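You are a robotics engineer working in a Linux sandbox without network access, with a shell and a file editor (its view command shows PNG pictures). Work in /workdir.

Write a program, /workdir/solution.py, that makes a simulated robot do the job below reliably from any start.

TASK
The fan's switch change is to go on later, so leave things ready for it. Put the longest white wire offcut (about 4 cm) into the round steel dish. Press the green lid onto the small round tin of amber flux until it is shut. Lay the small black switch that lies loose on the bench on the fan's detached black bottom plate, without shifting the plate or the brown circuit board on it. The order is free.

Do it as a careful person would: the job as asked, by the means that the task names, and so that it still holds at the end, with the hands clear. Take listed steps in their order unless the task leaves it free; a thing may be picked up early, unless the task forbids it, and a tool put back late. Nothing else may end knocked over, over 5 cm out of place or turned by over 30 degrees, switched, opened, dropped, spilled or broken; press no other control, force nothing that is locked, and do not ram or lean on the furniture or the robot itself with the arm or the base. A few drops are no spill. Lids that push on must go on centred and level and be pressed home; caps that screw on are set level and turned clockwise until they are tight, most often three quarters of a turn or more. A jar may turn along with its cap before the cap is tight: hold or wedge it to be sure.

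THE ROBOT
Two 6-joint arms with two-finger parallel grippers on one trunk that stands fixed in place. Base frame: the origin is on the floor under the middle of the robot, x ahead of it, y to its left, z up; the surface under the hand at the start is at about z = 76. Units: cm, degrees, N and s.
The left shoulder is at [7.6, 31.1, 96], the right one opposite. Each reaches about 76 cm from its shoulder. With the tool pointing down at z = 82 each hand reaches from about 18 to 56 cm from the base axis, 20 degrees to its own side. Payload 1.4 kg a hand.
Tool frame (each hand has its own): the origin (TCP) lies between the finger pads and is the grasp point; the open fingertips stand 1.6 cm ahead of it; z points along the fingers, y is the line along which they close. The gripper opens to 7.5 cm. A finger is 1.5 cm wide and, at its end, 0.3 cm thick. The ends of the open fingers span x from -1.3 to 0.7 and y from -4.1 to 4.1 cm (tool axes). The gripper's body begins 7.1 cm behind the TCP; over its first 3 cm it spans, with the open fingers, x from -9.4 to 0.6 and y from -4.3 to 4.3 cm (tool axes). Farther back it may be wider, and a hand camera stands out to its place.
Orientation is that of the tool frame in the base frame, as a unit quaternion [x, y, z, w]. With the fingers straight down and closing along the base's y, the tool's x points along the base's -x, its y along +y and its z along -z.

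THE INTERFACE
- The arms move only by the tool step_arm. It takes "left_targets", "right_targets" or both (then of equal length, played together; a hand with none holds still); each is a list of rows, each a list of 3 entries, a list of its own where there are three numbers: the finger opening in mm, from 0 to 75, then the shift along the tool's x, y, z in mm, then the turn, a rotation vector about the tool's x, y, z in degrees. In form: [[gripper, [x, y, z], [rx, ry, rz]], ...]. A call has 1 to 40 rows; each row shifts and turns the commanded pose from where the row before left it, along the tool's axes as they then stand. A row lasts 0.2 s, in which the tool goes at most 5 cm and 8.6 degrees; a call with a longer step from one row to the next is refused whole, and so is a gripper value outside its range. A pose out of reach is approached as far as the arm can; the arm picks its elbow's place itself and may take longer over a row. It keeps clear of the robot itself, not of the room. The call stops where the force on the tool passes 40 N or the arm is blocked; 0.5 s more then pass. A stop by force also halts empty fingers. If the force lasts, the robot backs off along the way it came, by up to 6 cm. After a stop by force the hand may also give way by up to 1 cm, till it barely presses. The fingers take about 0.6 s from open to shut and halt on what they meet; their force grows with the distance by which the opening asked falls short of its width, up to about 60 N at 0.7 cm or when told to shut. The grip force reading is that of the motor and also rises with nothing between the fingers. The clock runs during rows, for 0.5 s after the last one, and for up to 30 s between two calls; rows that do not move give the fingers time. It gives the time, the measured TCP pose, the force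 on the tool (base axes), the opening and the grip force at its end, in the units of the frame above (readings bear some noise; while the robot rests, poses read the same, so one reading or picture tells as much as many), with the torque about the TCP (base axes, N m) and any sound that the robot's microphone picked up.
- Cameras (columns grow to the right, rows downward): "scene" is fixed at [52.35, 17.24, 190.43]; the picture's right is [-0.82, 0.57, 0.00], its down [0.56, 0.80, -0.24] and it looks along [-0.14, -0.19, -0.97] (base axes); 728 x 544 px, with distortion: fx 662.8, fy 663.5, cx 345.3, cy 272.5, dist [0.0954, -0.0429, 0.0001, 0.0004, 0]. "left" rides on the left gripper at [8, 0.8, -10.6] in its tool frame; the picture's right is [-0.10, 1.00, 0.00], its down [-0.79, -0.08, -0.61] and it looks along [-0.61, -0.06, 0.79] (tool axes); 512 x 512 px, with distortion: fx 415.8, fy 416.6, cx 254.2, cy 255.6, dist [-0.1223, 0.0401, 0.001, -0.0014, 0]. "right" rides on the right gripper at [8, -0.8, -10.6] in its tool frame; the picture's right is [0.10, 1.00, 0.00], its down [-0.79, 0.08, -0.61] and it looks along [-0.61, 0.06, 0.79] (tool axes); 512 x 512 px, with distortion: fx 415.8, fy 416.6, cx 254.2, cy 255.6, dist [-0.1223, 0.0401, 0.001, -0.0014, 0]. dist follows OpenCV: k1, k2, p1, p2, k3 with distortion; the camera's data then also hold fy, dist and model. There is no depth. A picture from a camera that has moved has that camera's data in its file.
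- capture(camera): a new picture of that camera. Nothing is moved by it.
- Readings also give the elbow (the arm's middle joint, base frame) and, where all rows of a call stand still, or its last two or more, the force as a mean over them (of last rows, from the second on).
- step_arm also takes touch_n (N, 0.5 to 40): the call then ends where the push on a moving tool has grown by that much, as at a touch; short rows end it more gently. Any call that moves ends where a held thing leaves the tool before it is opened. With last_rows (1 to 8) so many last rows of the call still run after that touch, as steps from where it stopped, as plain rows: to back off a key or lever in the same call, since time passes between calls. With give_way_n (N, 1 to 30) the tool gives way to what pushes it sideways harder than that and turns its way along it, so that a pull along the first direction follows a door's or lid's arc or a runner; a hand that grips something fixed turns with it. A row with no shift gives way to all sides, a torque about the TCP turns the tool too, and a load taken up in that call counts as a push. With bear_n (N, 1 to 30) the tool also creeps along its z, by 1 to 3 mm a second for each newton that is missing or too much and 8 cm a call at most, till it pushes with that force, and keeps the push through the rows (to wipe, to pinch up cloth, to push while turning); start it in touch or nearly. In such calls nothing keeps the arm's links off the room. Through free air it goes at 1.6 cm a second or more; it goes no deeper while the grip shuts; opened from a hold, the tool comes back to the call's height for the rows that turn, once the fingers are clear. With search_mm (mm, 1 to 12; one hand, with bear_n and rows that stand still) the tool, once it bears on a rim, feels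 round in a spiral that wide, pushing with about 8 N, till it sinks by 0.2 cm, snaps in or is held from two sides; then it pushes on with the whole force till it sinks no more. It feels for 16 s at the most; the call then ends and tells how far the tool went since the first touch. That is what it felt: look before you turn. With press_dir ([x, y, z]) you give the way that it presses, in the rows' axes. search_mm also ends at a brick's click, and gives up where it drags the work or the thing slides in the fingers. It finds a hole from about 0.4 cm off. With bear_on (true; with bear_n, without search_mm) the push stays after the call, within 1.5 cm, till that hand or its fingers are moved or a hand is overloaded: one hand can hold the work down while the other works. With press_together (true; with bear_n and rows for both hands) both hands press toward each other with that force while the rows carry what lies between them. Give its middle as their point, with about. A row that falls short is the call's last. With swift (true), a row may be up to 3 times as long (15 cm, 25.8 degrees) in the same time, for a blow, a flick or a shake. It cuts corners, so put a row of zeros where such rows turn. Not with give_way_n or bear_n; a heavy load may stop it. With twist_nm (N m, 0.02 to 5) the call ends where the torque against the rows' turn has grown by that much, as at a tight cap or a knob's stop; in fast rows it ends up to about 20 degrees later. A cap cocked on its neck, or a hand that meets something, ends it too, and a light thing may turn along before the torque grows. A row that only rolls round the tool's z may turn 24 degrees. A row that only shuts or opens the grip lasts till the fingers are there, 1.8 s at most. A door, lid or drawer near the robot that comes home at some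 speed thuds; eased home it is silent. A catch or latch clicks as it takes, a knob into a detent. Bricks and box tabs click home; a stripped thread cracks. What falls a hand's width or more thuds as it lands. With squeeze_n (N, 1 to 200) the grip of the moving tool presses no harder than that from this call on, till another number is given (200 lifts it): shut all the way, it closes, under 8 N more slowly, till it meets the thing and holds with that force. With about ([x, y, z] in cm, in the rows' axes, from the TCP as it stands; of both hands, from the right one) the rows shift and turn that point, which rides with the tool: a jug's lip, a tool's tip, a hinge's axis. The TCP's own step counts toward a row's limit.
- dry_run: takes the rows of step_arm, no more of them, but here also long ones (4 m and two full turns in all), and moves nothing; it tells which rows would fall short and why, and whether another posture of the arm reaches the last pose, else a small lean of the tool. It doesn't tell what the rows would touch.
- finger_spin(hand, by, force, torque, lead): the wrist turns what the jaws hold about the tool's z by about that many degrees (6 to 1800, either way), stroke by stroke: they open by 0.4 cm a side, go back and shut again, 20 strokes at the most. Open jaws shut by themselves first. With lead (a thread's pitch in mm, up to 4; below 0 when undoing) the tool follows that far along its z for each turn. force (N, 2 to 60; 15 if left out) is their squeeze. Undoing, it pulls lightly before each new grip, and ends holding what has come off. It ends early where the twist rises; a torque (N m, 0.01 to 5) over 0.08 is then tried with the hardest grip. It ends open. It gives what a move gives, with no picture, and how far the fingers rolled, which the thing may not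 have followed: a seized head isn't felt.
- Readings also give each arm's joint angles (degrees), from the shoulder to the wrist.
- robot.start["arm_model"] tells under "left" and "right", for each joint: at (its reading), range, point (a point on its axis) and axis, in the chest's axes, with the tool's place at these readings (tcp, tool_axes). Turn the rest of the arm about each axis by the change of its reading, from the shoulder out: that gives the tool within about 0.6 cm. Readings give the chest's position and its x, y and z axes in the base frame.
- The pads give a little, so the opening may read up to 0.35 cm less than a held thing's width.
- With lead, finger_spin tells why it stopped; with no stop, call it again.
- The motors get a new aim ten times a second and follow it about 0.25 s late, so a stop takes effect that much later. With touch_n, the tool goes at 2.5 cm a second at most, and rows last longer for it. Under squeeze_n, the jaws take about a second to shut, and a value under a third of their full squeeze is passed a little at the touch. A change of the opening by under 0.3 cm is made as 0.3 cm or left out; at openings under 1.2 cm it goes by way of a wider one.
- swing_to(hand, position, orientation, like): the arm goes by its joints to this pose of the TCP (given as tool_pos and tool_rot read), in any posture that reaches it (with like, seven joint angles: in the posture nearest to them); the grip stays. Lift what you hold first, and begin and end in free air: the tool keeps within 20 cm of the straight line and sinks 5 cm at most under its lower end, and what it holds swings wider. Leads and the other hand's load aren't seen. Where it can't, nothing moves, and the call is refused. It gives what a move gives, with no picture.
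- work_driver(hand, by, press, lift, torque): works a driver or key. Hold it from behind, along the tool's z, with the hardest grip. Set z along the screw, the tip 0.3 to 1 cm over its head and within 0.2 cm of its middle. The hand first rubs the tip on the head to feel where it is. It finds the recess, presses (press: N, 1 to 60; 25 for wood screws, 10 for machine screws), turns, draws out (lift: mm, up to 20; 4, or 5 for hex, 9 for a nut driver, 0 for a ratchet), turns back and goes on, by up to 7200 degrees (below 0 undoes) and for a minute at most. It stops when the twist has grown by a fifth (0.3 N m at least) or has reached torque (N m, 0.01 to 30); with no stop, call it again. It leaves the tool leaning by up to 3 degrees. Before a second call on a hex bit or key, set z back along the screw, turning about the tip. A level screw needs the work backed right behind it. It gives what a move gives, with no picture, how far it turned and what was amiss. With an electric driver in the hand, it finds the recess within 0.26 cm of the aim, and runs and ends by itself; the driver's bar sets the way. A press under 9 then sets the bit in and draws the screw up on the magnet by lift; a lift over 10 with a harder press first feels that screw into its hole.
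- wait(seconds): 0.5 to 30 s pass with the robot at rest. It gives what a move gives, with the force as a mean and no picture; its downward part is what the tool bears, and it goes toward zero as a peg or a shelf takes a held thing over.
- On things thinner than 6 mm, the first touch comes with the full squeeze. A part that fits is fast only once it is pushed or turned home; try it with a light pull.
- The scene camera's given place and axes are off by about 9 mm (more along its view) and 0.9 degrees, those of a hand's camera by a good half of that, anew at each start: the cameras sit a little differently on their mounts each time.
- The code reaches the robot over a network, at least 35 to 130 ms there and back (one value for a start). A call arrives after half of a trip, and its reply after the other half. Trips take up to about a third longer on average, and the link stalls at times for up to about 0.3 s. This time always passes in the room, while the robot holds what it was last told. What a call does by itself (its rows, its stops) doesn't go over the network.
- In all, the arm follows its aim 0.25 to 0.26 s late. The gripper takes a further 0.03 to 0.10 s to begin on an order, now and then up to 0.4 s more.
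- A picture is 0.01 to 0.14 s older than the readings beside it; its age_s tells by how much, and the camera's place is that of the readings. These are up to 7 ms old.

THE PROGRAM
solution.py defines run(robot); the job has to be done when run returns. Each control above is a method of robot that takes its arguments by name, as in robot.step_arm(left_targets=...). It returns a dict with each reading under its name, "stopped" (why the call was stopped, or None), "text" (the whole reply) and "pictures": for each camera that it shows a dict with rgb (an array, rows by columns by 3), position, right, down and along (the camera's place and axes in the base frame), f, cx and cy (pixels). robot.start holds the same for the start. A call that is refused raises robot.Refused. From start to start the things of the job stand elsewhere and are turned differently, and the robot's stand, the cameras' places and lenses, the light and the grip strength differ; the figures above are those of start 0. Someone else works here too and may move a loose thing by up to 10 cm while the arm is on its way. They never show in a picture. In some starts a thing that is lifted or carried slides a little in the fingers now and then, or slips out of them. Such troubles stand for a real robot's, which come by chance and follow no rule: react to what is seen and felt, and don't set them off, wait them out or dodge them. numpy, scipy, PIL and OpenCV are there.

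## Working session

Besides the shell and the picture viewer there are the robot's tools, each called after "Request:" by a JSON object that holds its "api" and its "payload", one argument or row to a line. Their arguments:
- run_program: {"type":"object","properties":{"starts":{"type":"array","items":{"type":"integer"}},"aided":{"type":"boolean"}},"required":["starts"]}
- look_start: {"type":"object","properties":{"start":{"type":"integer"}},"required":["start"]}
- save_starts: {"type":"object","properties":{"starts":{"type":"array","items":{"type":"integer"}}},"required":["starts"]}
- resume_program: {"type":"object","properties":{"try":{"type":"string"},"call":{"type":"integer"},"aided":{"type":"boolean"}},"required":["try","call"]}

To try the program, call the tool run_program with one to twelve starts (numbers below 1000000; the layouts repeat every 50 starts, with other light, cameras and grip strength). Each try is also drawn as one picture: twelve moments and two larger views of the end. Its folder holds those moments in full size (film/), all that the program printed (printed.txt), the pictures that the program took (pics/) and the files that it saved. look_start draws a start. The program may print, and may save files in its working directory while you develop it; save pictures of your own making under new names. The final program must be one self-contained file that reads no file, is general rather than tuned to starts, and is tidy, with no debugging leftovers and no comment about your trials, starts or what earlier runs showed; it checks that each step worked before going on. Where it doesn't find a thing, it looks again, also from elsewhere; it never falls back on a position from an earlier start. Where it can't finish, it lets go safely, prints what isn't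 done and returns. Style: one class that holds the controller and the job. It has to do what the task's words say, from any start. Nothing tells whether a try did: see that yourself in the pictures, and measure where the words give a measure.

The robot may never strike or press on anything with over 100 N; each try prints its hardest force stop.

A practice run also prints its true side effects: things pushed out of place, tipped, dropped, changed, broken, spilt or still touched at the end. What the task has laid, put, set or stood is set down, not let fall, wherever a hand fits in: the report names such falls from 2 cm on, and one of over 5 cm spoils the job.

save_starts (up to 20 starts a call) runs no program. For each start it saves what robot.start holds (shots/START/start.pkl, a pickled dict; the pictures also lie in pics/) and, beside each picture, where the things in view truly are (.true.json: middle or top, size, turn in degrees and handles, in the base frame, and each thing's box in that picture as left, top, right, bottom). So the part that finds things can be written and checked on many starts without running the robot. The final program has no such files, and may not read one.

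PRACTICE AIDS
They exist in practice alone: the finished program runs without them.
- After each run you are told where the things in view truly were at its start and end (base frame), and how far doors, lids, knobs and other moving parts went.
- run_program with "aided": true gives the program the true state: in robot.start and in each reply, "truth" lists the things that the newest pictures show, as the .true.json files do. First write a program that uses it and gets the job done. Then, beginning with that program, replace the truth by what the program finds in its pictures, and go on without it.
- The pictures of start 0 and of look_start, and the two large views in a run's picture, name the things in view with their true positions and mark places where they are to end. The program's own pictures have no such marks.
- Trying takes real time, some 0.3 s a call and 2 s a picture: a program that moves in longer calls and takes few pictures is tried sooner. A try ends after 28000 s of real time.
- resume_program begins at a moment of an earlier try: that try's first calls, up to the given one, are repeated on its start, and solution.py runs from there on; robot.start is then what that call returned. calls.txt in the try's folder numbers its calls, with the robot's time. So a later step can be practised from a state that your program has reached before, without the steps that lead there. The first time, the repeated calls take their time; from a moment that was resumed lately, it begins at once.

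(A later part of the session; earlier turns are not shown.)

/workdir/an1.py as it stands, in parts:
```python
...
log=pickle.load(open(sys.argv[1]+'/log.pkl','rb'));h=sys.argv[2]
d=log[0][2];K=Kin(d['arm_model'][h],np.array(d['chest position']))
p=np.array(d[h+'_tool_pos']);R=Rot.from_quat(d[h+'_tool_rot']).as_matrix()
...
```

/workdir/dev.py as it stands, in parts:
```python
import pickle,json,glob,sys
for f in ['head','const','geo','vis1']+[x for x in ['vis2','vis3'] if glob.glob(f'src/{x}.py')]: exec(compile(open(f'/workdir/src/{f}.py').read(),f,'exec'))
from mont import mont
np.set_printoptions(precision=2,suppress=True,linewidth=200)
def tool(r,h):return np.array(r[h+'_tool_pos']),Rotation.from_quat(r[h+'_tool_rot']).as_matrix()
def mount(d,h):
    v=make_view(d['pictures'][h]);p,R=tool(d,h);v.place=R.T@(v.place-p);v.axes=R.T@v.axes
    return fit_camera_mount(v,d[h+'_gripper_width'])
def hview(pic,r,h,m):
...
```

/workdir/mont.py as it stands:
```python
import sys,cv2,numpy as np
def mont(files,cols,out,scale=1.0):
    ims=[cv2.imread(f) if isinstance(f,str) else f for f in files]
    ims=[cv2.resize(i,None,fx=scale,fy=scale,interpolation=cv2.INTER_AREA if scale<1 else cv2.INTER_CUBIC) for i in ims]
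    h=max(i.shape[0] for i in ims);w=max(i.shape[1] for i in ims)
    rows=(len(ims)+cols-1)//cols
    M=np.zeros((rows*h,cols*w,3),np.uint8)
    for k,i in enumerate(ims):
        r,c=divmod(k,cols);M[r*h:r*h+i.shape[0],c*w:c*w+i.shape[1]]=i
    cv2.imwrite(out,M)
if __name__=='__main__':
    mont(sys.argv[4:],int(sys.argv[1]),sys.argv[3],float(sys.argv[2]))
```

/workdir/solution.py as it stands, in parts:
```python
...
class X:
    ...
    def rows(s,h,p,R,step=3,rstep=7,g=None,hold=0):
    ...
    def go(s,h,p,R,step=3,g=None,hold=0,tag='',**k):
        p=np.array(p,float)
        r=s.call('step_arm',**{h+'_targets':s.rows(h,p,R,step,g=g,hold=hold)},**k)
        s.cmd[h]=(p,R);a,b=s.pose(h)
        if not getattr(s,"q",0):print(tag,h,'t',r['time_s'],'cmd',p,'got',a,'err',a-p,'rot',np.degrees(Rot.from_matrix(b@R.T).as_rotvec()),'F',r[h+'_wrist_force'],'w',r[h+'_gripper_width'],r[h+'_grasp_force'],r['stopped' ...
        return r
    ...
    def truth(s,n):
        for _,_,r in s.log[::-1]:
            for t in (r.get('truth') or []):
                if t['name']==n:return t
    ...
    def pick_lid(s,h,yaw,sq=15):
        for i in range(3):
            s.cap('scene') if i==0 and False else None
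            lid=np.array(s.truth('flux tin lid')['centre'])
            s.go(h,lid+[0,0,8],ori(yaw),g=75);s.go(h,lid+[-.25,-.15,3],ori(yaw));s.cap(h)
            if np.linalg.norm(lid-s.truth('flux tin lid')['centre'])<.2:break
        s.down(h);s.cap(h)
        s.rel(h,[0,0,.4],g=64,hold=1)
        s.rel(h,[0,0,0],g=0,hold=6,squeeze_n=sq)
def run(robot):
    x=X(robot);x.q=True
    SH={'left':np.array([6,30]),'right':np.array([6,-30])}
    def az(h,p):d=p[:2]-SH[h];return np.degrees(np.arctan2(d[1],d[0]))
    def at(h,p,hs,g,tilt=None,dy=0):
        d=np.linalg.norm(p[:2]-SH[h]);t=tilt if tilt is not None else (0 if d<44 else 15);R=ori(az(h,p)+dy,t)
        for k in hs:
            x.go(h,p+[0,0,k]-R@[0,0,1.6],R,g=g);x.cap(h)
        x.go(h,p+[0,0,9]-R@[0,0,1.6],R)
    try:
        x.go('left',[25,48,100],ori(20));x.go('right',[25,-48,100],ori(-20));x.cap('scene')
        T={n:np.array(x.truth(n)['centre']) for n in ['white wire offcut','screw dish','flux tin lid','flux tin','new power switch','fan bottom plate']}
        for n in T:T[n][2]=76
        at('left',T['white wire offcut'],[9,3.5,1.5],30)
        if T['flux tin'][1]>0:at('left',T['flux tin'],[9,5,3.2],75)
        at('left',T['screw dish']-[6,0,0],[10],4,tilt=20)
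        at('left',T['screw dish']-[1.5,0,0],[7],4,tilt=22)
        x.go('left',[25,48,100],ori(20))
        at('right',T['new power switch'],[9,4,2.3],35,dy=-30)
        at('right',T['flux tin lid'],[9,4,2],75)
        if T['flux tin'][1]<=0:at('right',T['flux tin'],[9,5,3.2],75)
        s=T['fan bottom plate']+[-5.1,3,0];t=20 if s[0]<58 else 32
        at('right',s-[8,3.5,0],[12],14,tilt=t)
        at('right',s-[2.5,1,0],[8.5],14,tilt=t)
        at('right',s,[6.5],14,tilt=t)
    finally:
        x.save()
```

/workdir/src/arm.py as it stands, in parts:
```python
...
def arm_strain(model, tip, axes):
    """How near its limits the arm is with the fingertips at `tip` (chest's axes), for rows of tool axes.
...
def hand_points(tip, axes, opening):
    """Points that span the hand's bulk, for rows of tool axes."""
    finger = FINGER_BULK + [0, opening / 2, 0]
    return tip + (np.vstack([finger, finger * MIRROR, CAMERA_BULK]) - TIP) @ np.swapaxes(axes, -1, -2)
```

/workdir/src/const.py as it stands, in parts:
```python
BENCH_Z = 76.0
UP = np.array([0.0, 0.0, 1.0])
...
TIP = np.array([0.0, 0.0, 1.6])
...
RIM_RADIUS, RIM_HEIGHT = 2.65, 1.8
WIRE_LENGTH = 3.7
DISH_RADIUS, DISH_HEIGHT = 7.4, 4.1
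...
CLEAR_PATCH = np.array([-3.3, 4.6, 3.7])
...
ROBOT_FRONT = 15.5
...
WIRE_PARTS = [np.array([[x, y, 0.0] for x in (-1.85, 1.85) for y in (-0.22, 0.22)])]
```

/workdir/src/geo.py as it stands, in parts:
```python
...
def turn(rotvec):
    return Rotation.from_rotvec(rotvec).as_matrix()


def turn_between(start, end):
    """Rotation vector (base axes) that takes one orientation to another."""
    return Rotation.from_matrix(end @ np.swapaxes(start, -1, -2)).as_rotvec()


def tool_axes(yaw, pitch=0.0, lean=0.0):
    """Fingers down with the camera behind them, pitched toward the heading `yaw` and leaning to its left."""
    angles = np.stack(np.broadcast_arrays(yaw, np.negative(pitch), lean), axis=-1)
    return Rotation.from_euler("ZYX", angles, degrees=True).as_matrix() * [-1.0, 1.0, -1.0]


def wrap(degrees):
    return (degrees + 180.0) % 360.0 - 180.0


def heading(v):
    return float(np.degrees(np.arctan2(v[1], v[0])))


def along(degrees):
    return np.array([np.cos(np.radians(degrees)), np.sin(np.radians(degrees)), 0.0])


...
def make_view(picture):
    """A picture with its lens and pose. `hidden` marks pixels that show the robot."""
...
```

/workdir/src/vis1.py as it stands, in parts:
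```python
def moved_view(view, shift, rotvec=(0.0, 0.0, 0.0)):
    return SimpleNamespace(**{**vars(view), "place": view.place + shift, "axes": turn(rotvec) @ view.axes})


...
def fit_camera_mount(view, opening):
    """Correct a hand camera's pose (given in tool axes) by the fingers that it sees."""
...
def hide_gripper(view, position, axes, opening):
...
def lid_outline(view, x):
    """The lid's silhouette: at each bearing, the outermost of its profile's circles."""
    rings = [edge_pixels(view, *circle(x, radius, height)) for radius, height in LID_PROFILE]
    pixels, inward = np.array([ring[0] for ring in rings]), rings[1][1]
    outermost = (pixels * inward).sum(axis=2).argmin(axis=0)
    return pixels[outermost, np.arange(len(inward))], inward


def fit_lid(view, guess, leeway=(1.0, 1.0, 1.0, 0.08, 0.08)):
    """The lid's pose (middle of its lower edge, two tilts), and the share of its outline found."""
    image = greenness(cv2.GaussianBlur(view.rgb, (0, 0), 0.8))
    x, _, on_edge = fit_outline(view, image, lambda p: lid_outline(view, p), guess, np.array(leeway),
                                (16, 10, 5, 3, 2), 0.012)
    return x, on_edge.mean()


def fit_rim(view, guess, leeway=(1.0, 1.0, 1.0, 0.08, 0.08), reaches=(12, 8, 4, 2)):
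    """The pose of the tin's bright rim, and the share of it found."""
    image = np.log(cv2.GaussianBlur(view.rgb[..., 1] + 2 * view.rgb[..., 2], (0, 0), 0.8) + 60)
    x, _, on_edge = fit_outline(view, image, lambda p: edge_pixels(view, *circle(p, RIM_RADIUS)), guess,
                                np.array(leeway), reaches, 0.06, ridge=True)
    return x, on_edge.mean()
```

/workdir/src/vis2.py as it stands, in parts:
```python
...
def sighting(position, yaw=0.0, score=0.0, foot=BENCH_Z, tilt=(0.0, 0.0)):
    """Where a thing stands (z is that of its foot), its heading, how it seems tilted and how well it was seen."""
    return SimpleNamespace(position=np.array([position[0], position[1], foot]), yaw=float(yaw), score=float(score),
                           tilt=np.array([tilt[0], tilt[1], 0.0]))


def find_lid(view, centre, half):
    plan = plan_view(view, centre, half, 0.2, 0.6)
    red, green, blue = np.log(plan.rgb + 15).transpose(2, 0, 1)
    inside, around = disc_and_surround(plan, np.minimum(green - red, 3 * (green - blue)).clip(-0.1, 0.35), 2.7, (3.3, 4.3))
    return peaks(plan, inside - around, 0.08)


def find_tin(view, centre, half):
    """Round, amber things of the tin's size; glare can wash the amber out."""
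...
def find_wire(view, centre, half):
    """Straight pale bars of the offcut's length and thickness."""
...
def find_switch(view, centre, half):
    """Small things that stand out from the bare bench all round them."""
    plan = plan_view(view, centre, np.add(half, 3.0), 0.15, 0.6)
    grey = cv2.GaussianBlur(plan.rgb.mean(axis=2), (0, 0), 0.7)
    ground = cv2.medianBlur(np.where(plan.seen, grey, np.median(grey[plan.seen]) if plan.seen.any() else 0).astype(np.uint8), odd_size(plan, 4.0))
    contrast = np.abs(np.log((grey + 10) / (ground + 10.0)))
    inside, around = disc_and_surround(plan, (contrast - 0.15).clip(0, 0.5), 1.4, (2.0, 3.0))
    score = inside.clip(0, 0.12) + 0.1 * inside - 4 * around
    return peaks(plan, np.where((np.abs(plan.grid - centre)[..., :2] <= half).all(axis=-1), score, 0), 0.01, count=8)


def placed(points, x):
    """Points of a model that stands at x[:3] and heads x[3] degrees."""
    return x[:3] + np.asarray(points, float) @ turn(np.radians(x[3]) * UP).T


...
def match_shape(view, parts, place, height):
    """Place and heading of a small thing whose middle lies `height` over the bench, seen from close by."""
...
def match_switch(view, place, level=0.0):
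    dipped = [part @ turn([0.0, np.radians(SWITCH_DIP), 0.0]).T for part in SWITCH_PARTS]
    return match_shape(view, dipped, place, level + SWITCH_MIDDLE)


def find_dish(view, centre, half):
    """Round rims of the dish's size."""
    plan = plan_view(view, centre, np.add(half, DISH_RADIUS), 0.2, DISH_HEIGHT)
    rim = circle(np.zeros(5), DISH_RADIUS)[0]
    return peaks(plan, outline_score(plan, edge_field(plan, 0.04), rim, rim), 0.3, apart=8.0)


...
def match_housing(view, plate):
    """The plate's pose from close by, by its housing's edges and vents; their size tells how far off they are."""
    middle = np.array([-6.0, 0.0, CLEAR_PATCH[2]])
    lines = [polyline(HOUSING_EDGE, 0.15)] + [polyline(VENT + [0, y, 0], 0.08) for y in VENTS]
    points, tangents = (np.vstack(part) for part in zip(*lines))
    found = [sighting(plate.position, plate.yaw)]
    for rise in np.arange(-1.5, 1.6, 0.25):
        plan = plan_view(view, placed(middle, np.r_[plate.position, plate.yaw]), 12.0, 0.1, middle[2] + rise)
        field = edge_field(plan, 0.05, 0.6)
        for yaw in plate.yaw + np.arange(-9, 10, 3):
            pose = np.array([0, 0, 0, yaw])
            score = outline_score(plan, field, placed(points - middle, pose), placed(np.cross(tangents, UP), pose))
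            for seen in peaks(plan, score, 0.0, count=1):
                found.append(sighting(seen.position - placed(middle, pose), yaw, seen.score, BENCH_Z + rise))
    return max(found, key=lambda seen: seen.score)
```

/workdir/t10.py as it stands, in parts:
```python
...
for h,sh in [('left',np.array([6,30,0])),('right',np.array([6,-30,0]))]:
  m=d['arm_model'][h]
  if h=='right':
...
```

```bash
cd /workdir && sed -i 's/np.arange(-9, 10, 3)/np.arange(-12, 13, 3)/' src/vis2.py && cat > src/vis3.py <<'E'


def spot_wire(view, near, half):
    return next((seen for seen in find_wire(view, near.position, half + WIRE_LENGTH / 2) if seen.score > 0.35), None)


def spot_switch(view, near, half):
    places = [seen.position for seen in find_switch(view, near.position, half)[:3]] + [near.position]
    best = max((match_switch(view, place) for place in places), key=lambda seen: seen.score)
    return best if best.score > 0.42 else None


def spot_lid(view, near, half):
    for seen in find_lid(view, near.position, half + 3.0)[:2]:
        x, found = fit_lid(view, np.r_[seen.position, 0, 0])
        if found > 0.5:
            return sighting(x, 0.0, found, x[2], x[3:])
    return None


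def spot_tin(view, near, half):
    places = [seen.position for seen in find_tin(view, near.position, half)[:2]] + [near.position]
    x, found = max((fit_rim(view, np.r_[place + RIM_HEIGHT * UP, 0, 0]) for place in places), key=lambda fit: fit[1])
    return sighting(x, 0.0, found, x[2] - RIM_HEIGHT, x[3:]) if found > 0.3 else None


def spot_dish(view, near, half):
    return next((seen for seen in find_dish(view, near.position, half) if seen.score > 0.36), None)


def spot_plate(view, near, half):
    seen = match_housing(view, near)
    return seen if seen.score > 0.38 else None


def kind(find, spot, radius, height, hollow=0.0, opening=0.0, width=0.0, squeeze=0.0):
    """How a thing is found from afar and spotted from close by, the room that it takes, and how it is held."""
    return SimpleNamespace(**locals())


KINDS = {"plate": kind(find_plate, spot_plate, 10.5, 4.0),
         "dish": kind(find_dish, spot_dish, 7.5, DISH_HEIGHT, hollow=5.5),
         "tin": kind(find_tin, spot_tin, 2.7, RIM_HEIGHT),
         "lid": kind(find_lid, spot_lid, 2.9, 0.8, opening=7.5, width=5.8, squeeze=15.0),
         "wire": kind(find_wire, spot_wire, 2.0, 0.4, opening=2.0, width=0.4, squeeze=15.0),
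         "switch": kind(find_switch, spot_switch, 1.8, 1.5, opening=3.2, width=1.2, squeeze=15.0)}
E
cat > src/job.py <<'E'


def grips(yaws, pitches, leans=(0.0,)):
    """Every combination of these angles, as three arrays."""
    return [angles.ravel() for angles in np.meshgrid(yaws, pitches, leans)]


def yaw_of(axes):
    return heading(axes[:, 1]) - 90.0


def pitch_of(axes):
    return float(np.degrees(np.arcsin(-axes[2, 0])))


def gap(a, b):
    return float(np.linalg.norm((a - b)[:2]))


class Setback(Exception):
    """A step didn't go as it should; the job looks again and has another try."""


class OutOfReach(Setback):
    """This hand has no safe way to the place."""


class Job:
    """Drives the two arms, and does the job with them. Poses are those of the fingertips."""

    def __init__(self, robot):
        self.robot = robot
        self.reading = dict(robot.start)
        self.chest = np.array(robot.start["chest position"])
        self.models = robot.start["arm_model"]
        self.aim = {hand: self.pose(hand) for hand in SIDES}
        self.opening = {hand: self.width(hand) for hand in SIDES}
        self.mounts = {hand: self.calibrate(hand, robot.start["pictures"][hand]) for hand in SIDES}
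        self.parked = set()
        self.things = {}
        self.misses = []
        self.load = None
        self.carried = set()
        self.snapped = False

    # The job

    def run(self):
        steps = {"the white wire offcut is not in the dish": self.stow_wire,
                 "the switch is not on the bottom plate": self.lay_switch,
                 "the flux tin is not shut": self.shut_tin}
        undone = [f"{fault} ({why})" for fault, step in steps.items() if (why := self.persist(step))]
        self.tidy_up()
        print("Not done: " + "; ".join(undone) if undone else "Done.")

    def persist(self, step):
        """Try a step till it works; gives the last setback if it never does."""
        why = None
        for _ in range(TRIES):
            try:
                self.tidy_up()
                self.survey()
                step()
                return None
            except (Setback, self.robot.Refused) as setback:
                why = str(setback)
        return why

    def stow_wire(self):
        if "wire" in self.carried and self.lies_at_goal("wire"):
            return
        hand = self.fetch("wire", self.carrier("dish"), self.wire_grips)
        axes = self.drop_axes(hand, "dish")
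        dish = self.bring(hand, "dish", axes, -3.0, 6.5)
        place = dish.position - along(yaw_of(axes))
        self.go(hand, place + 5.5 * UP, axes)
        self.set_down(hand, place + 0.2 * UP, axes)
        self.confirm(hand, "wire")

    def lay_switch(self):
        if "switch" in self.carried and self.lies_at_goal("switch"):
            return
        hand = self.fetch("switch", self.carrier("plate"), self.switch_grips)
        axes = self.drop_axes(hand, "plate")
        self.bring(hand, "plate", axes, -3.0, 7.3)
        self.set_down(hand, self.goal("plate"), axes)
        self.confirm(hand, "switch")

    def shut_tin(self):
        if "tin" not in self.things:
            self.search("tin")
        self.need("lid")
        lid, tin = self.things["lid"].position, self.things["tin"].position
        hand = min(SIDES, key=lambda side: (self.lid_grips(side, self.things["lid"])[1].min(), gap(self.shoulder(side), tin)))
        hand = self.fetch("lid", hand, self.lid_grips)
        home = self.load.home
        for _ in range(4):
            self.seat_lid(hand)
            if self.press_lid(hand):
                return
            self.grasp(hand, "lid", self.aim[hand][1])
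            self.load.home = home
        raise Setback("the lid didn't snap home")

    def tidy_up(self):
        """Put back whatever is held, and take both hands clear of the bench."""
        for _ in range(3):
            try:
                if self.load and self.holding(self.load.hand):
                    hand, (place, axes) = self.load.hand, self.load.home
                    self.carry(hand, place + 3.0 * UP, axes)
                    self.set_down(hand, place, axes)
                self.load = None
                for hand in SIDES:
                    self.park(hand)
                return
            except (Setback, self.robot.Refused):
                continue

    # Finding things

    def survey(self, names=tuple(KINDS)):
        """Find things in the scene camera, the large ones first, so that their parts aren't taken for small ones."""
        view = make_view(self.robot.capture(camera="scene")["pictures"]["scene"])
        for name in names:
            self.things.pop(name, None)
        for name in names:
            found = [seen for seen in KINDS[name].find(view, *(FAR_AREA if KINDS[name].radius > 5 else WORK_AREA))
                     if all(gap(seen.position, other.position) > KINDS[key].radius for key, other in self.things.items())]
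            if found:
                self.things[name] = max(found, key=lambda seen: self.promise(name, seen))

    def promise(self, name, seen):
        """A find counts for less where a hand has looked in vain, and toward the ends of the arms' reach."""
        in_vain = sum(key == name and gap(place, seen.position) < 5.0 for key, place in self.misses)
        outlying = np.linalg.norm(np.maximum(np.abs(seen.position[:2] - WORK_AREA[0]) - 0.75 * WORK_AREA[1], 0))
        return seen.score * 0.4 ** in_vain * np.exp(-outlying / 6 if KINDS[name].radius < 5 else 0)

    def need(self, name):
        if name not in self.things or sum(key == name for key, _ in self.misses) >= 3:
            self.search(name)

    def search(self, name):
        """Look for a thing with the hand cameras, all over the bench."""
        self.misses = [miss for miss in self.misses if miss[0] != name]
        for hand, side in SIDES.items():
            for x, y in ((32, 24), (32, 8), (46, 8), (46, 24)):
                near = sighting((x, side * y))
                self.travel(hand, near.position + 13.0 * UP + [4, 0, 0], tool_axes(self.bearing(hand, near.position), 10))
                seen = KINDS[name].spot(self.look(hand), near, 12.0)
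                if seen:
                    self.things[name] = seen
                    self.park(hand)
                    return
            self.park(hand)
        raise Setback(f"the {name} wasn't found")

    def sight(self, hand, name, half, sink=0.0):
        """Spot a thing near its last place; `sink` is how much lower the hand is than it reads."""
        near = self.things[name]
        seen = KINDS[name].spot(moved_view(self.look(hand), -sink * UP), near, half)
        if seen is None or gap(seen.position, near.position) > half:
            self.misses.append((name, near.position))
            raise Setback(f"the {name} isn't where it was")
        self.things[name] = seen
        return seen

    def visit(self, hand, name):
        """Look at a thing from above, and shift all that the scene camera found into line with this hand."""
        place = self.things[name].position
        yaw, pitch, _ = grips(self.bearing(hand, place) + np.array([0, -30, 30]), (0, 10, 20, 30))
        axes = self.choose(hand, name, place + 9.0 * UP, tool_axes(yaw, pitch), pitch / 20 + np.abs(yaw - yaw[0]) / 30)
        self.travel(hand, place + 9.0 * UP, axes)
        shift = (self.sight(hand, name, 6.0).position - place) * [1, 1, 0]
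        for key, other in self.things.items():
            if key != name:
                other.position = other.position + shift

    def goal(self, name):
        thing = self.things[name]
        return placed(CLEAR_PATCH, np.r_[thing.position, thing.yaw]) if name == "plate" else thing.position

    def confirm(self, hand, name):
        if not self.seen_at_goal(hand, name):
            raise Setback(f"the {name} wasn't seen where it was laid")

    def seen_at_goal(self, hand, name):
        place, axes = self.goal(GOALS[name]), self.aim[hand][1]
        for back, height in ((-1.0, 4.5), (-2.0, 7.5)):
            self.go(hand, place + height * UP - back * along(yaw_of(axes)), axes)
            view, level = self.look(hand), place[2] - BENCH_Z
            if name == "wire":
                if match_shape(view, WIRE_PARTS, place, level + 0.4).score > 0.4:
                    return True
            elif match_switch(view, place, level).score > 0.3:
                return True
        return False

    def lies_at_goal(self, name):
        """Whether a thing that has left the hand is where it belongs."""
        hand = self.carrier(GOALS[name])
        self.travel(hand, self.goal(GOALS[name]) + [-2.0, 0.0, 7.0], self.drop_axes(hand, GOALS[name]))
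        self.sight(hand, GOALS[name], 6.0)
        if self.seen_at_goal(hand, name):
            return True
        self.carried.discard(name)
        raise Setback(f"the {name} was lost on the way")

    # Choosing hands and grips

    def shoulder(self, hand):
        return self.chest + self.models[hand]["point"][0]

    def bearing(self, hand, place):
        return heading(place - self.shoulder(hand))

    def carrier(self, name):
        if name not in self.things:
            self.search(name)
        return min(SIDES, key=lambda hand: gap(self.shoulder(hand), self.goal(name)))

    def overlap(self, points, ignore):
        """How far any of these points (rows of them) come into the room that other things take, or the robot."""
        depth = np.minimum(ROBOT_FRONT - points[..., 0], BENCH_Z + 15.0 - points[..., 2])
        for name, thing in self.things.items():
            if name not in ignore:
                body, distance = KINDS[name], np.linalg.norm((points - thing.position)[..., :2], axis=-1)
                inside = np.minimum(body.radius - distance, distance - body.hollow if body.hollow else np.inf)
                depth = np.maximum(depth, np.minimum(inside + 1.2, BENCH_Z + body.height + 0.8 - points[..., 2]))
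        return np.maximum(depth, 0.0).max(axis=-1)

    def effort(self, hand, name, tip, axes):
        """For rows of tool axes: how hard it is to come down to a thing with the fingertips at `tip`."""
        strain = np.maximum(*(arm_strain(self.models[hand], tip + rise * UP - self.chest, axes) for rise in (0.0, 5.0)))
        ignore = () if KINDS[name].hollow else (name, "tin") if name == "lid" and tip[2] > BENCH_Z + 0.7 else (name,)
        return strain + 6.0 * self.overlap(hand_points(tip, axes, KINDS[name].opening or 3.0), ignore)

    def choose(self, hand, name, tip, axes, cost):
        cost = cost + self.effort(hand, name, tip, axes)
        if cost.min() > 12.0:
            raise OutOfReach(f"the {hand} hand has no safe way to the {name}")
        return axes[cost.argmin()]

    def wire_grips(self, hand, wire):
        """Fingers across the wire; it turns into line as they shut."""
        yaw, pitch, lean = grips(np.add.outer([0, 180], [0, -12, 12, -25, 25]), (-15, -8, 0, 8, 15, 22, 30), (0, -8, 8))
        return tool_axes(wire.yaw + yaw, pitch, lean), (wrap(2 * yaw) / 30) ** 2 + ((pitch - 5) / 20) ** 2 + (lean / 6) ** 2

    def switch_grips(self, hand, switch):
        """Fingers on the switch's sides, clear of its button, and pitched much as they will be over the plate."""
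        yaw, pitch, lean = grips(np.add.outer([0, 180], [0, -10, 10]), (-15, -8, 0, 8, 15, 22, 30), (0, -8, 8))
        return tool_axes(switch.yaw + yaw, pitch, lean), (wrap(2 * yaw) / 16) ** 2 + ((pitch - 12) / 20) ** 2 + (lean / 6) ** 2

    def lid_grips(self, hand, lid):
        """Grips that the arm can repeat over the tin, so that the lid arrives there level."""
        roll, pitch, _ = grips(np.arange(-105, 106, 15), (0, 5, 10, 15, 20, 25, 30))
        tin = self.things["tin"].position
        axes = tool_axes(self.bearing(hand, lid.position) + roll, pitch)
        at_tin = self.effort(hand, "tin", tin + 1.5 * UP, tool_axes(self.bearing(hand, tin) + roll, pitch))
        return axes, at_tin + self.effort(hand, "lid", lid.position, axes) + (roll / 70) ** 2 + (pitch / 12) ** 2 / 2

    def drop_axes(self, hand, name):
        place = self.goal(name)
        roll, pitch, _ = grips((0, -20, 20), np.arange(0, 41, 4))
        cost = (roll / 20) ** 2 + ((pitch - pitch_of(self.aim[hand][1])) / 25) ** 2
        axes = tool_axes(self.bearing(hand, place) + roll, pitch)
        return self.choose(hand, name, place + 1.5 * along(self.bearing(hand, place)), axes, cost)

    def relay_spot(self, name):
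        """A clear place on the bench between the two arms."""
        places = [np.array([x, y, BENCH_Z]) for x in np.arange(29, 42, 2.0) for y in np.arange(-12, 13, 2.0)]
        return min(places, key=lambda place: gap(place, np.array([34, 0, 0])) + 5 * sum(
            max(0.0, KINDS[key].radius + 7.0 - gap(place, other.position))
            for key, other in self.things.items() if key != name))

    # Picking and placing

    def fetch(self, name, hand, offers):
        """Take a thing in this hand. If it can't get at it, the other hand first lays it between the two."""
        self.need(name)
        try:
            self.visit(hand, name)
            axes = self.choose(hand, name, self.things[name].position, *offers(hand, self.things[name]))
        except OutOfReach:
            self.park(hand)
            self.relay(name, next(side for side in SIDES if side != hand), offers)
            self.visit(hand, name)
            axes = self.choose(hand, name, self.things[name].position, *offers(hand, self.things[name]))
        self.grasp(hand, name, axes)
        self.carried.add(name)
        return hand

    def relay(self, name, hand, offers):
        self.visit(hand, name)
        thing = self.things[name]
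        if name == "lid":
            roll, pitch, _ = grips(np.arange(-105, 106, 15), (0, 10, 20, 30))
            options = tool_axes(self.bearing(hand, thing.position) + roll, pitch), (roll / 70) ** 2 + (pitch / 15) ** 2
        else:
            options = offers(hand, thing)
        axes = self.choose(hand, name, thing.position, *options)
        self.grasp(hand, name, axes)
        place = self.relay_spot(name)
        axes = turn(np.radians(self.bearing(hand, place) - yaw_of(axes)) * UP) @ axes
        self.carry(hand, place + 3.0 * UP, axes)
        self.set_down(hand, place, axes)
        self.things[name] = sighting(place)
        self.park(hand)

    def grasp(self, hand, name, axes):
        """Come down on a thing, looking again on the way and at the touch, and shut the fingers on it."""
        body, thing = KINDS[name], self.things[name]
        self.opening[hand] = body.opening
        tilts = []
        for height in (8.0, body.height + 3.0, body.height + 0.9):
            level = turn(np.mean(tilts, axis=0)) if tilts else np.eye(3)
            self.go(hand, thing.position + height * UP, level @ axes)
            thing = self.sight(hand, name, 2.5)
            tilts.append(thing.tilt)
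        for _ in range(3):
            raised = thing.position[2] > BENCH_Z + 0.8
            touched = self.lower(hand, thing.position, 0.0 if raised else 1.5)
            tip, now = self.pose(hand)
            lowest = hand_points(tip, now, body.opening)[:, 2].min()
            sink = lowest - BENCH_Z if touched and abs(lowest - BENCH_Z) < 0.9 else 0.0
            thing = self.sight(hand, name, 2.5, sink)
            error = (thing.position - tip) @ turn(np.radians(yaw_of(now)) * UP)
            if abs(error[0]) < (0.7 if name == "wire" else 0.35) and abs(error[1]) < 0.5:
                break
            self.nudge(hand, 2.5 * UP)
            self.go(hand, thing.position + (body.height + 0.9) * UP, self.aim[hand][1])
        else:
            raise Setback(f"the fingers didn't come down round the {name}")
        if touched:
            self.nudge(hand, 0.6 * UP)
        tip, now = self.pose(hand)
        self.grip(hand, body.width + 1.0)
        self.grip(hand, 0.0, body.squeeze)
        self.load = SimpleNamespace(hand=hand, name=name, home=(tip, self.aim[hand][1]), level=np.mean(tilts, axis=0),
                                    foot=(thing.position + sink * UP - tip) @ now)
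        self.nudge(hand, 3.0 * UP)
        if not self.holding(hand):
            raise Setback(f"the {name} didn't stay in the fingers")
        del self.things[name]

    def holding(self, hand):
        width = KINDS[self.load.name].width
        return max(0.06, width - 0.6) < self.width(hand) < width + 0.7

    def bring(self, hand, name, axes, ahead, height):
        """Carry the load to where the hand can see its goal; if that has been moved, find it anew."""
        for _ in range(3):
            place = self.goal(name) * [1, 1, 0] + (BENCH_Z + height) * UP
            self.carry(hand, place + ahead * along(yaw_of(axes)), axes)
            try:
                return self.sight(hand, name, 5.0)
            except Setback:
                self.carry(hand, self.load.home[0] + 4.0 * UP, self.load.home[1])
                self.survey([name])
                if name not in self.things:
                    raise
        raise Setback(f"the {name} wasn't found")

    def set_down(self, hand, place, axes):
        """Lower the load till it or the fingertips rest on what is there, and let go."""
        name = self.load.name
        self.go(hand, place + 2.8 * UP, axes)
        self.go(hand, place + 1.4 * UP, axes, pace=1.0)
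        if not self.lower(hand, place, 1.5):
            raise Setback(f"nothing was felt under the {name}")
        self.nudge(hand, 0.5 * UP)
        self.release(hand)

    def release(self, hand):
        self.grip(hand, min(7.5, self.width(hand) + 1.4), 200.0)
        self.load = None
        self.nudge(hand, 3.5 * UP)

    # The lid

    def lid_in_hand(self, hand, view):
        """The held lid's pose, and the view with the lid masked out."""
        tip, axes = self.pose(hand)
        x, found = fit_lid(view, np.r_[tip + axes @ self.load.foot, 0, 0], (0.5, 0.5, 0.3, 0.06, 0.06))
        if found < 0.5:
            raise Setback("the lid has slipped in the fingers")
        self.load.foot = (x[:3] - tip) @ axes
        outline = lid_outline(view, x)[0].round().astype(np.int32)
        cv2.fillPoly(view.hidden, [outline], 1.0)
        cv2.polylines(view.hidden, [outline], True, 1.0, 7)
        return x

    def seat_lid(self, hand):
        """Set the lid on the tin, centred by seeing both in one picture, and let go."""
        start, axes = self.load.home
        swing = turn(np.radians(self.bearing(hand, self.goal("tin")) - self.bearing(hand, start)) * UP)
        axes, upright = swing @ axes, swing @ turn(self.load.level) @ UP
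        tin = self.bring(hand, "tin", axes, 1.5, RIM_HEIGHT + 4.5)
        rim = tin.position + RIM_HEIGHT * UP
        for height in (3.6, 2.4, 1.5):
            tip, now = self.pose(hand)
            self.settle(hand, rim + height * UP - now @ self.load.foot)
            view = self.look(hand)
            lid = self.lid_in_hand(hand, view)
            x, found = fit_rim(view, np.r_[rim, tin.tilt[:2]], (0.4, 0.4, 0.3, 0.01, 0.01), (8, 4, 2))
            if found < 0.15:
                raise Setback("the tin isn't under the lid")
            rim = x[:3]
            drop = (lid[:3] - rim) @ upright
            target = self.pose(hand)[0] + rim - lid[:3] + drop * (upright - UP)
        self.lower(hand, target - 0.5 * UP, 1.0)
        self.nudge(hand, 0.5 * UP)
        self.things["lid"] = sighting(rim, foot=rim[2] - 0.5)
        self.release(hand)

    def press_lid(self, hand):
        """Press on the lid's middle with shut fingertips till it snaps home."""
        lid = self.sight(hand, "lid", 2.5)
        axes = self.aim[hand][1]
        self.grip(hand, 0.0, 30.0)
        top = lid.position + 0.8 * UP - axes @ [0.3, 0.0, 0.0]
        self.go(hand, top + 1.2 * UP, axes)
        self.lower(hand, top, 1.5)
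        (touch, _), rest, unloaded = self.pose(hand), self.aim[hand], self.force(hand)
        try:
            for _ in range(24):
                if self.snapped or self.force(hand) - unloaded > PRESS_FORCE:
                    break
                self.nudge(hand, 0.7 * (touch - self.pose(hand)[0]) * [1, 1, 0] - 0.5 * UP)
        finally:
            self.go(hand, *rest, pace=1.0)
            self.nudge(hand, 3.5 * UP)
        return self.snapped

    # The arms

    def pose(self, hand):
        axes = Rotation.from_quat(self.reading[hand + "_tool_rot"]).as_matrix()
        return self.reading[hand + "_tool_pos"] + axes @ TIP, axes

    def width(self, hand):
        return self.reading[hand + "_gripper_width"]

    def force(self, hand):
        return self.reading[hand + "_wrist_force"][2]

    def command(self, hand, poses, **options):
        """Move the commanded pose through these poses, one a row."""
        rows, (tip, axes) = [], self.aim[hand]
        for next_tip, next_axes in poses:
            shift = (next_tip - next_axes @ TIP - tip + axes @ TIP) @ axes
            rows.append([10.0 * self.opening[hand], (10 * shift).tolist(),
                         np.degrees(turn_between(axes, next_axes) @ axes).tolist()])
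            tip, axes = next_tip, next_axes
        reply = self.robot.step_arm(**{hand + "_targets": rows}, **options)
        self.reading.update(reply)
        self.parked.discard(hand)
        self.snapped |= "snap" in str(reply.get("heard"))
        self.aim[hand] = self.pose(hand) if reply["stopped"] else (tip, axes)
        if reply["stopped"]:
            raise Setback(reply["stopped"])

    def go(self, hand, tip, axes, pace=2.0):
        """A straight, eased move; the wrist rolls the way that keeps it off its limit."""
        start, start_axes = self.aim[hand]
        ends = [self.bearing(hand, p) + wrap(yaw_of(a) - self.bearing(hand, p)) for p, a in (self.aim[hand], (tip, axes))]
        roll = np.radians(ends[1] - ends[0]) * UP
        bend = turn_between(start_axes, turn(-roll) @ axes)
        angle = np.degrees(np.linalg.norm(roll) + np.linalg.norm(bend))
        count = int(np.ceil(max(np.linalg.norm(tip - start) / pace, angle / 5.5, 1)))
        shares = np.arange(1, count + 1) / count
        shares -= 0.4 * np.sin(2 * np.pi * shares) / (2 * np.pi)
        poses = [(start + share * (tip - start), turn(share * roll) @ turn(share * bend) @ start_axes) for share in shares]
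        for first in range(0, count, 40):
            self.command(hand, poses[first:first + 40])

    def nudge(self, hand, shift):
        self.go(hand, self.aim[hand][0] + shift, self.aim[hand][1], pace=1.0)

    def settle(self, hand, tip):
        """Come down to a point by the readings, making up for the arm's sag and friction."""
        for _ in range(5):
            error = tip - self.pose(hand)[0]
            if np.linalg.norm(error[:2]) < 0.12 and error[2] > -0.25:
                break
            self.nudge(hand, np.r_[0.9 * error[:2], min(0.0, 0.7 * error[2])])

    def lower(self, hand, tip, beyond):
        """Creep down over a point, at most `beyond` past it; tells whether something stopped the hand."""
        heights = [self.pose(hand)[0][2]]
        while heights[-1] > tip[2] - beyond + 0.1 and len(heights) < 30:
            drift = np.clip(0.7 * (tip - self.pose(hand)[0])[:2], -0.3, 0.3) * (heights[-1] > tip[2] + 0.5)
            self.nudge(hand, np.r_[drift, -0.25])
            heights.append(self.pose(hand)[0][2])
            stalled = 3 if heights[-1] < tip[2] + 1.0 else 5
            if len(heights) > stalled and heights[-1 - stalled] - heights[-1] < 0.07 * stalled:
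                if stalled > 3:
                    raise Setback("the hand met something on its way down")
                return True
        return False

    def grip(self, hand, opening, squeeze=None):
        self.opening[hand] = opening
        self.command(hand, [self.aim[hand]] * (2 if opening else 4), **({"squeeze_n": squeeze} if squeeze else {}))

    def travel(self, hand, tip, axes):
        """Take an empty hand somewhere, well over all that stands on the bench."""
        start, start_axes = self.aim[hand]
        if start[2] < BENCH_Z + TRAVEL_HEIGHT:
            self.go(hand, np.r_[start[:2], BENCH_Z + TRAVEL_HEIGHT], start_axes, pace=3.0)
        self.opening[hand] = 7.5
        self.go(hand, np.r_[tip[:2], max(tip[2], BENCH_Z + TRAVEL_HEIGHT)], axes, pace=3.0)
        if tip[2] < BENCH_Z + TRAVEL_HEIGHT:
            self.go(hand, tip, axes)

    def carry(self, hand, tip, axes):
        """Take the load somewhere, no higher than what stands in the way asks for."""
        start, start_axes = self.aim[hand]
        girth = KINDS[self.load.name].radius * np.array([along(angle) for angle in range(0, 360, 45)])
        for height in np.arange(3.0, 8.0):
            raised = [np.r_[end[:2], max(end[2], BENCH_Z + height)] for end in (start, tip)]
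            if not self.overlap(np.linspace(*raised, 30)[:, None] + girth - 0.5 * UP, ()).any():
                break
        for point, orientation in ((raised[0], start_axes), (raised[1], axes), (tip, axes)):
            if np.abs(point - self.aim[hand][0]).max() > 0.01 or orientation is not self.aim[hand][1]:
                self.go(hand, point, orientation)
        if not self.holding(hand):
            raise Setback(f"the {self.load.name} slipped out of the fingers")

    def park(self, hand):
        """Up and out to the side, clear of the scene camera's view and of the other arm."""
        if hand not in self.parked:
            self.travel(hand, PARK * [1, SIDES[hand], 1], tool_axes(20.0 * SIDES[hand]))
            self.parked.add(hand)

    # The hand cameras

    def calibrate(self, hand, picture):
        """A hand camera's true place and axes in the tool frame."""
        view, (tip, axes) = make_view(picture), self.pose(hand)
        view.place, view.axes = (view.place - tip) @ axes + TIP, axes.T @ view.axes
        return fit_camera_mount(view, self.width(hand))[0]

    def look(self, hand):
        view, (tip, axes) = make_view(self.robot.capture(camera=hand)["pictures"][hand]), self.pose(hand)
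        view.place, view.axes = tip + axes @ (self.mounts[hand].place - TIP), axes @ self.mounts[hand].axes
        hide_gripper(view, tip - axes @ TIP, axes, self.width(hand))
        return view


def run(robot):
    Job(robot).run()
E
cat >> src/const.py <<'E'

SIDES = {"left": 1.0, "right": -1.0}
GOALS = {"wire": "dish", "switch": "plate"}
WORK_AREA = (np.array([39.0, 0.0]), np.array([20.0, 40.0]))
FAR_AREA = (np.array([50.0, 0.0]), np.array([22.0, 36.0]))
PARK = np.array([25.0, 48.0, 98.4])
TRAVEL_HEIGHT = 13.0
PRESS_FORCE = 30.0
TRIES = 7
E
sed -i 's/np.where((np.abs(plan.grid - centre)\[..., :2\] <= half)/np.where((np.abs(plan.grid[..., :2] - centre[:2]) <= half)/' src/vis2.py
cat > src/devtail.py <<'E'


import pickle, traceback, functools, time
np.set_printoptions(precision=2, suppress=True, linewidth=250)
class _Rec:
    def __init__(s, robot):
        s.r = robot; s.start = robot.start; s.Refused = robot.Refused; s.log = [('start', {}, dict(robot.start))]; s.truth = {}; s.t = 0; s.npic = 0
        s.f = open('trace.txt', 'w')
    def p(s, *a): print('%6.1f #%d' % (s.t, len(s.log) - 1), *a, file=s.f, flush=True)
    def __getattr__(s, name):
        def call(**k):
            try: r = getattr(s.r, name)(**k)
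            except s.Refused as e:
                s.p('REFUSED', name, e); raise
            s.log.append((name, k, dict(r))); s.t = r.get('time_s', s.t)
            for t in r.get('truth') or []: s.truth[t['name']] = t
            extra = [l for l in r['text'].split('\n') if name == 'step_arm' and not l.startswith(('left_', 'right_', 'time', 'chest', 'left j', 'right j'))]
            if extra: s.p('   !!', extra)
            return r
        return call
_N = {'wire': 'white wire offcut', 'lid': 'flux tin lid', 'tin': 'flux tin', 'switch': 'new power switch', 'dish': 'screw dish', 'plate': 'fan bottom plate'}
def _fmt(x):
    if isinstance(x, SimpleNamespace) and hasattr(x, 'score'): return '%s y%.0f s%.2f%s' % (x.position, x.yaw, x.score, ' t%s' % np.degrees(x.tilt[:2]) if x.tilt.any() else '')
    if isinstance(x, SimpleNamespace): return 'view'
    if isinstance(x, np.ndarray) and x.shape == (3, 3): return '<%.0f,%.0f,%.0f>' % (yaw_of(x), pitch_of(x), np.degrees(np.arcsin(x[2, 1])))
    if isinstance(x, np.ndarray) and x.size > 9 or callable(x): return '..'
    if isinstance(x, float): return '%.2f' % x
    return str(x)
def run(robot):
    R = _Rec(robot); notes = []; t0 = time.time()
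    def wrap_(n, f):
        @functools.wraps(f)
        def g(self, *a, **k):
            try: r = f(self, *a, **k)
            except Exception as e:
                if not getattr(e, 'told', 0):
                    e.told = 1; R.p('XX', n, repr(e)); notes.append('%d:%s' % (len(R.log) - 1, str(e)[:45]))
                raise
            h = a[0] if a and isinstance(a[0], str) and a[0] in SIDES else None; x = ''
            if h: x = 'tip %s lag %s w %.2f g %.0f F %s' % (self.pose(h)[0], self.pose(h)[0] - self.aim[h][0], self.width(h), self.reading[h + '_grasp_force'], self.reading[h + '_wrist_force'])
            if n == 'sight' and _N[a[1]] in R.truth: t = R.truth[_N[a[1]]]; x += ' TRUE %s y%s t%s' % (t['centre'], t['yaw'], t['tilt'])
            if n in ('lid_in_hand', 'release', 'lower', 'press_lid') and 'flux tin lid' in R.truth and 'flux tin' in R.truth and gap(np.array(R.truth['flux tin lid']['centre']), np.array(R.truth['flux tin']['centre'])) < 4:
                x += ' TRUE lid-tin %s t%s' % (np.subtract(R.truth['flux tin lid']['centre'], R.truth['flux tin']['centre']), R.truth['flux tin lid']['tilt'])
            if n == 'survey': x = '; '.join('%s %s' % (k_, _fmt(v)) for k_, v in self.things.items())
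            if n == 'relay': notes.append('relay')
            R.p(n, *[_fmt(v) for v in a], '->', _fmt(r), x)
            return r
        return g
    for n in ['survey', 'sight', 'choose', 'lower', 'grip', 'grasp', 'release', 'lid_in_hand', 'press_lid', 'seat_lid', 'seen_at_goal', 'search', 'relay', 'carry', 'settle', 'stow_wire', 'lay_switch', 'shut_tin', 'park']:
        if hasattr(Job, n): setattr(Job, n, wrap_(n, getattr(Job, n)))
    try: Job(R).run()
    except Exception: traceback.print_exc(file=R.f); print('CRASH', traceback.format_exc()[-300:])
    finally:
        print(notes, 't', R.t, 'calls', len(R.log), 'real %.0f' % (time.time() - t0)); R.f.close(); pickle.dump(R.log, open('log.pkl', 'wb'))
E
cat > build.sh <<'E'
#!/bin/bash
cd /workdir; cat src/{head,const,geo,vis1,vis2,vis3,arm,job}.py > solution.py
[ "$1" = dev ] && cat src/devtail.py >> solution.py
[ -n "$2" ] && cat $2 >> solution.py
python3 -c "import solution"
E
chmod +x build.sh; ./build.sh dev; sed -i "s/\['vis2','vis3'\]/['vis2','vis3','arm','job']/" dev.py
```

```text
(no output)
```

Request:
{"api": "run_program", "payload": {
  "starts": [2],
  "aided": true
}}

```text
start 2: the program ran to its end; ended at 222 s after 199 calls; force stops 0; side effects: none; picture: runs/008_start2/film.png
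truly, at the start (base frame, cm): white wire offcut middle [35.2, 15.5, 76.2], turned 28.0 degrees; screw dish middle [55.0, 22.0, 78.1], turned -90.0 degrees; flux tin lid middle [27.9, -5.2, 76.4], turned -35.0 degrees; flux tin middle [29.1, 8.5, 76.9], turned -80.0 degrees; new power switch middle [31.0, -14.7, 76.7], turned -24.0 degrees; fan bottom plate middle [60.4, -11.4, 78.7], turned -68.0 degrees; new power switch button middle [32.5, -15.3, 76.4], slid to -0.0 (shut 0.0, open 0.3); torch charging plug middle [28.8, -35.1, 79.7], turned -90.0 degrees; torch slider middle [23.1, -35.5, 79.2], slid to 0.0 (shut 0.0, open 0.7); yellow torch middle [24.9, -35.5, 77.5], turned -90.0 degrees; teal cross screwdriver middle [64.3, 16.2, 77.4], turned 38.0 degrees; soldering iron switch middle [24.9, -43.5, 80.0], turned to -12.0 degrees (shut -12.0, open 12.0); worn power switch button middle [58.1, -22.8, 80.7], slid to -0.0 (shut 0.0, open 0.3); worn power switch middle [58.9, -21.4, 80.5], turned -118.0 degrees; red battery connector middle [61.1, -12.2, 80.7], turned -68.0 degrees; black battery wire middle [61.1, -8.8, 79.6]
truly, at the end (base frame, cm): white wire offcut middle [35.2, 15.6, 76.2], turned 27.0 degrees; screw dish middle [55.0, 22.0, 78.1], turned -90.0 degrees; flux tin lid middle [29.1, 8.5, 77.6], turned -20.0 degrees; flux tin middle [29.1, 8.5, 76.9], turned -80.0 degrees; new power switch middle [56.1, -7.8, 80.7], turned -155.0 degrees; fan bottom plate middle [60.4, -11.4, 78.7], turned -68.0 degrees; soldering iron plug middle [25.3, -50.8, 81.0], turned -90.0 degrees; soldering iron switch middle [24.9, -43.5, 80.0], turned to -12.0 degrees (shut -12.0, open 12.0); power strip plug middle [34.3, -50.8, 81.0], turned -90.0 degrees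; power strip switch middle [34.1, -43.5, 80.0], turned to 12.0 degrees (shut -12.0, open 12.0); torch charging plug middle [28.8, -35.1, 79.7], turned -90.0 degrees; torch slider middle [23.1, -35.5, 79.2], slid to 0.0 (shut 0.0, open 0.7); yellow torch middle [24.9, -35.5, 77.5], turned -90.0 degrees; power strip cord middle [44.5, -43.5, 79.0]; red meter lead middle [50.3, 40.4, 76.3]; soldering iron cord middle [36.4, -54.6, 66.2]
truly, parts that move: new power switch button slides from 0 (shut) to 3 (open) mm: -0 at the start, -0 to 0.2 on the way, -0 at the end; torch slider slides from 0 (shut) to 7 (open) mm: 0 at the start, 0 to 0 on the way, 0 at the end; soldering iron switch turns from -12 (shut) to 12 (open) degrees: -12 at the start, -12 to -12 on the way, -12 at the end; worn power switch button slides from 0 (shut) to 3 (open) mm: -0 at the start, -0 to -0 on the way, -0 at the end; voltmeter dial turns from 0 (shut) to 90 (open) degrees: 0 at the start, 0 to 0 on the way, 0 at the end; power strip switch turns from -12 (shut) to 12 (open) degrees: 12 at the start, 12 to 12 on the way, 12 at the end; night lamp slider slides from 0 (shut) to 5 (open) mm: 0 at the start, 0 to 0 on the way, 0 at the end
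Done.
['39:the hand met something on its way down', "75:the switch isn't where it was"] t 221.9 calls 200 real 226
```

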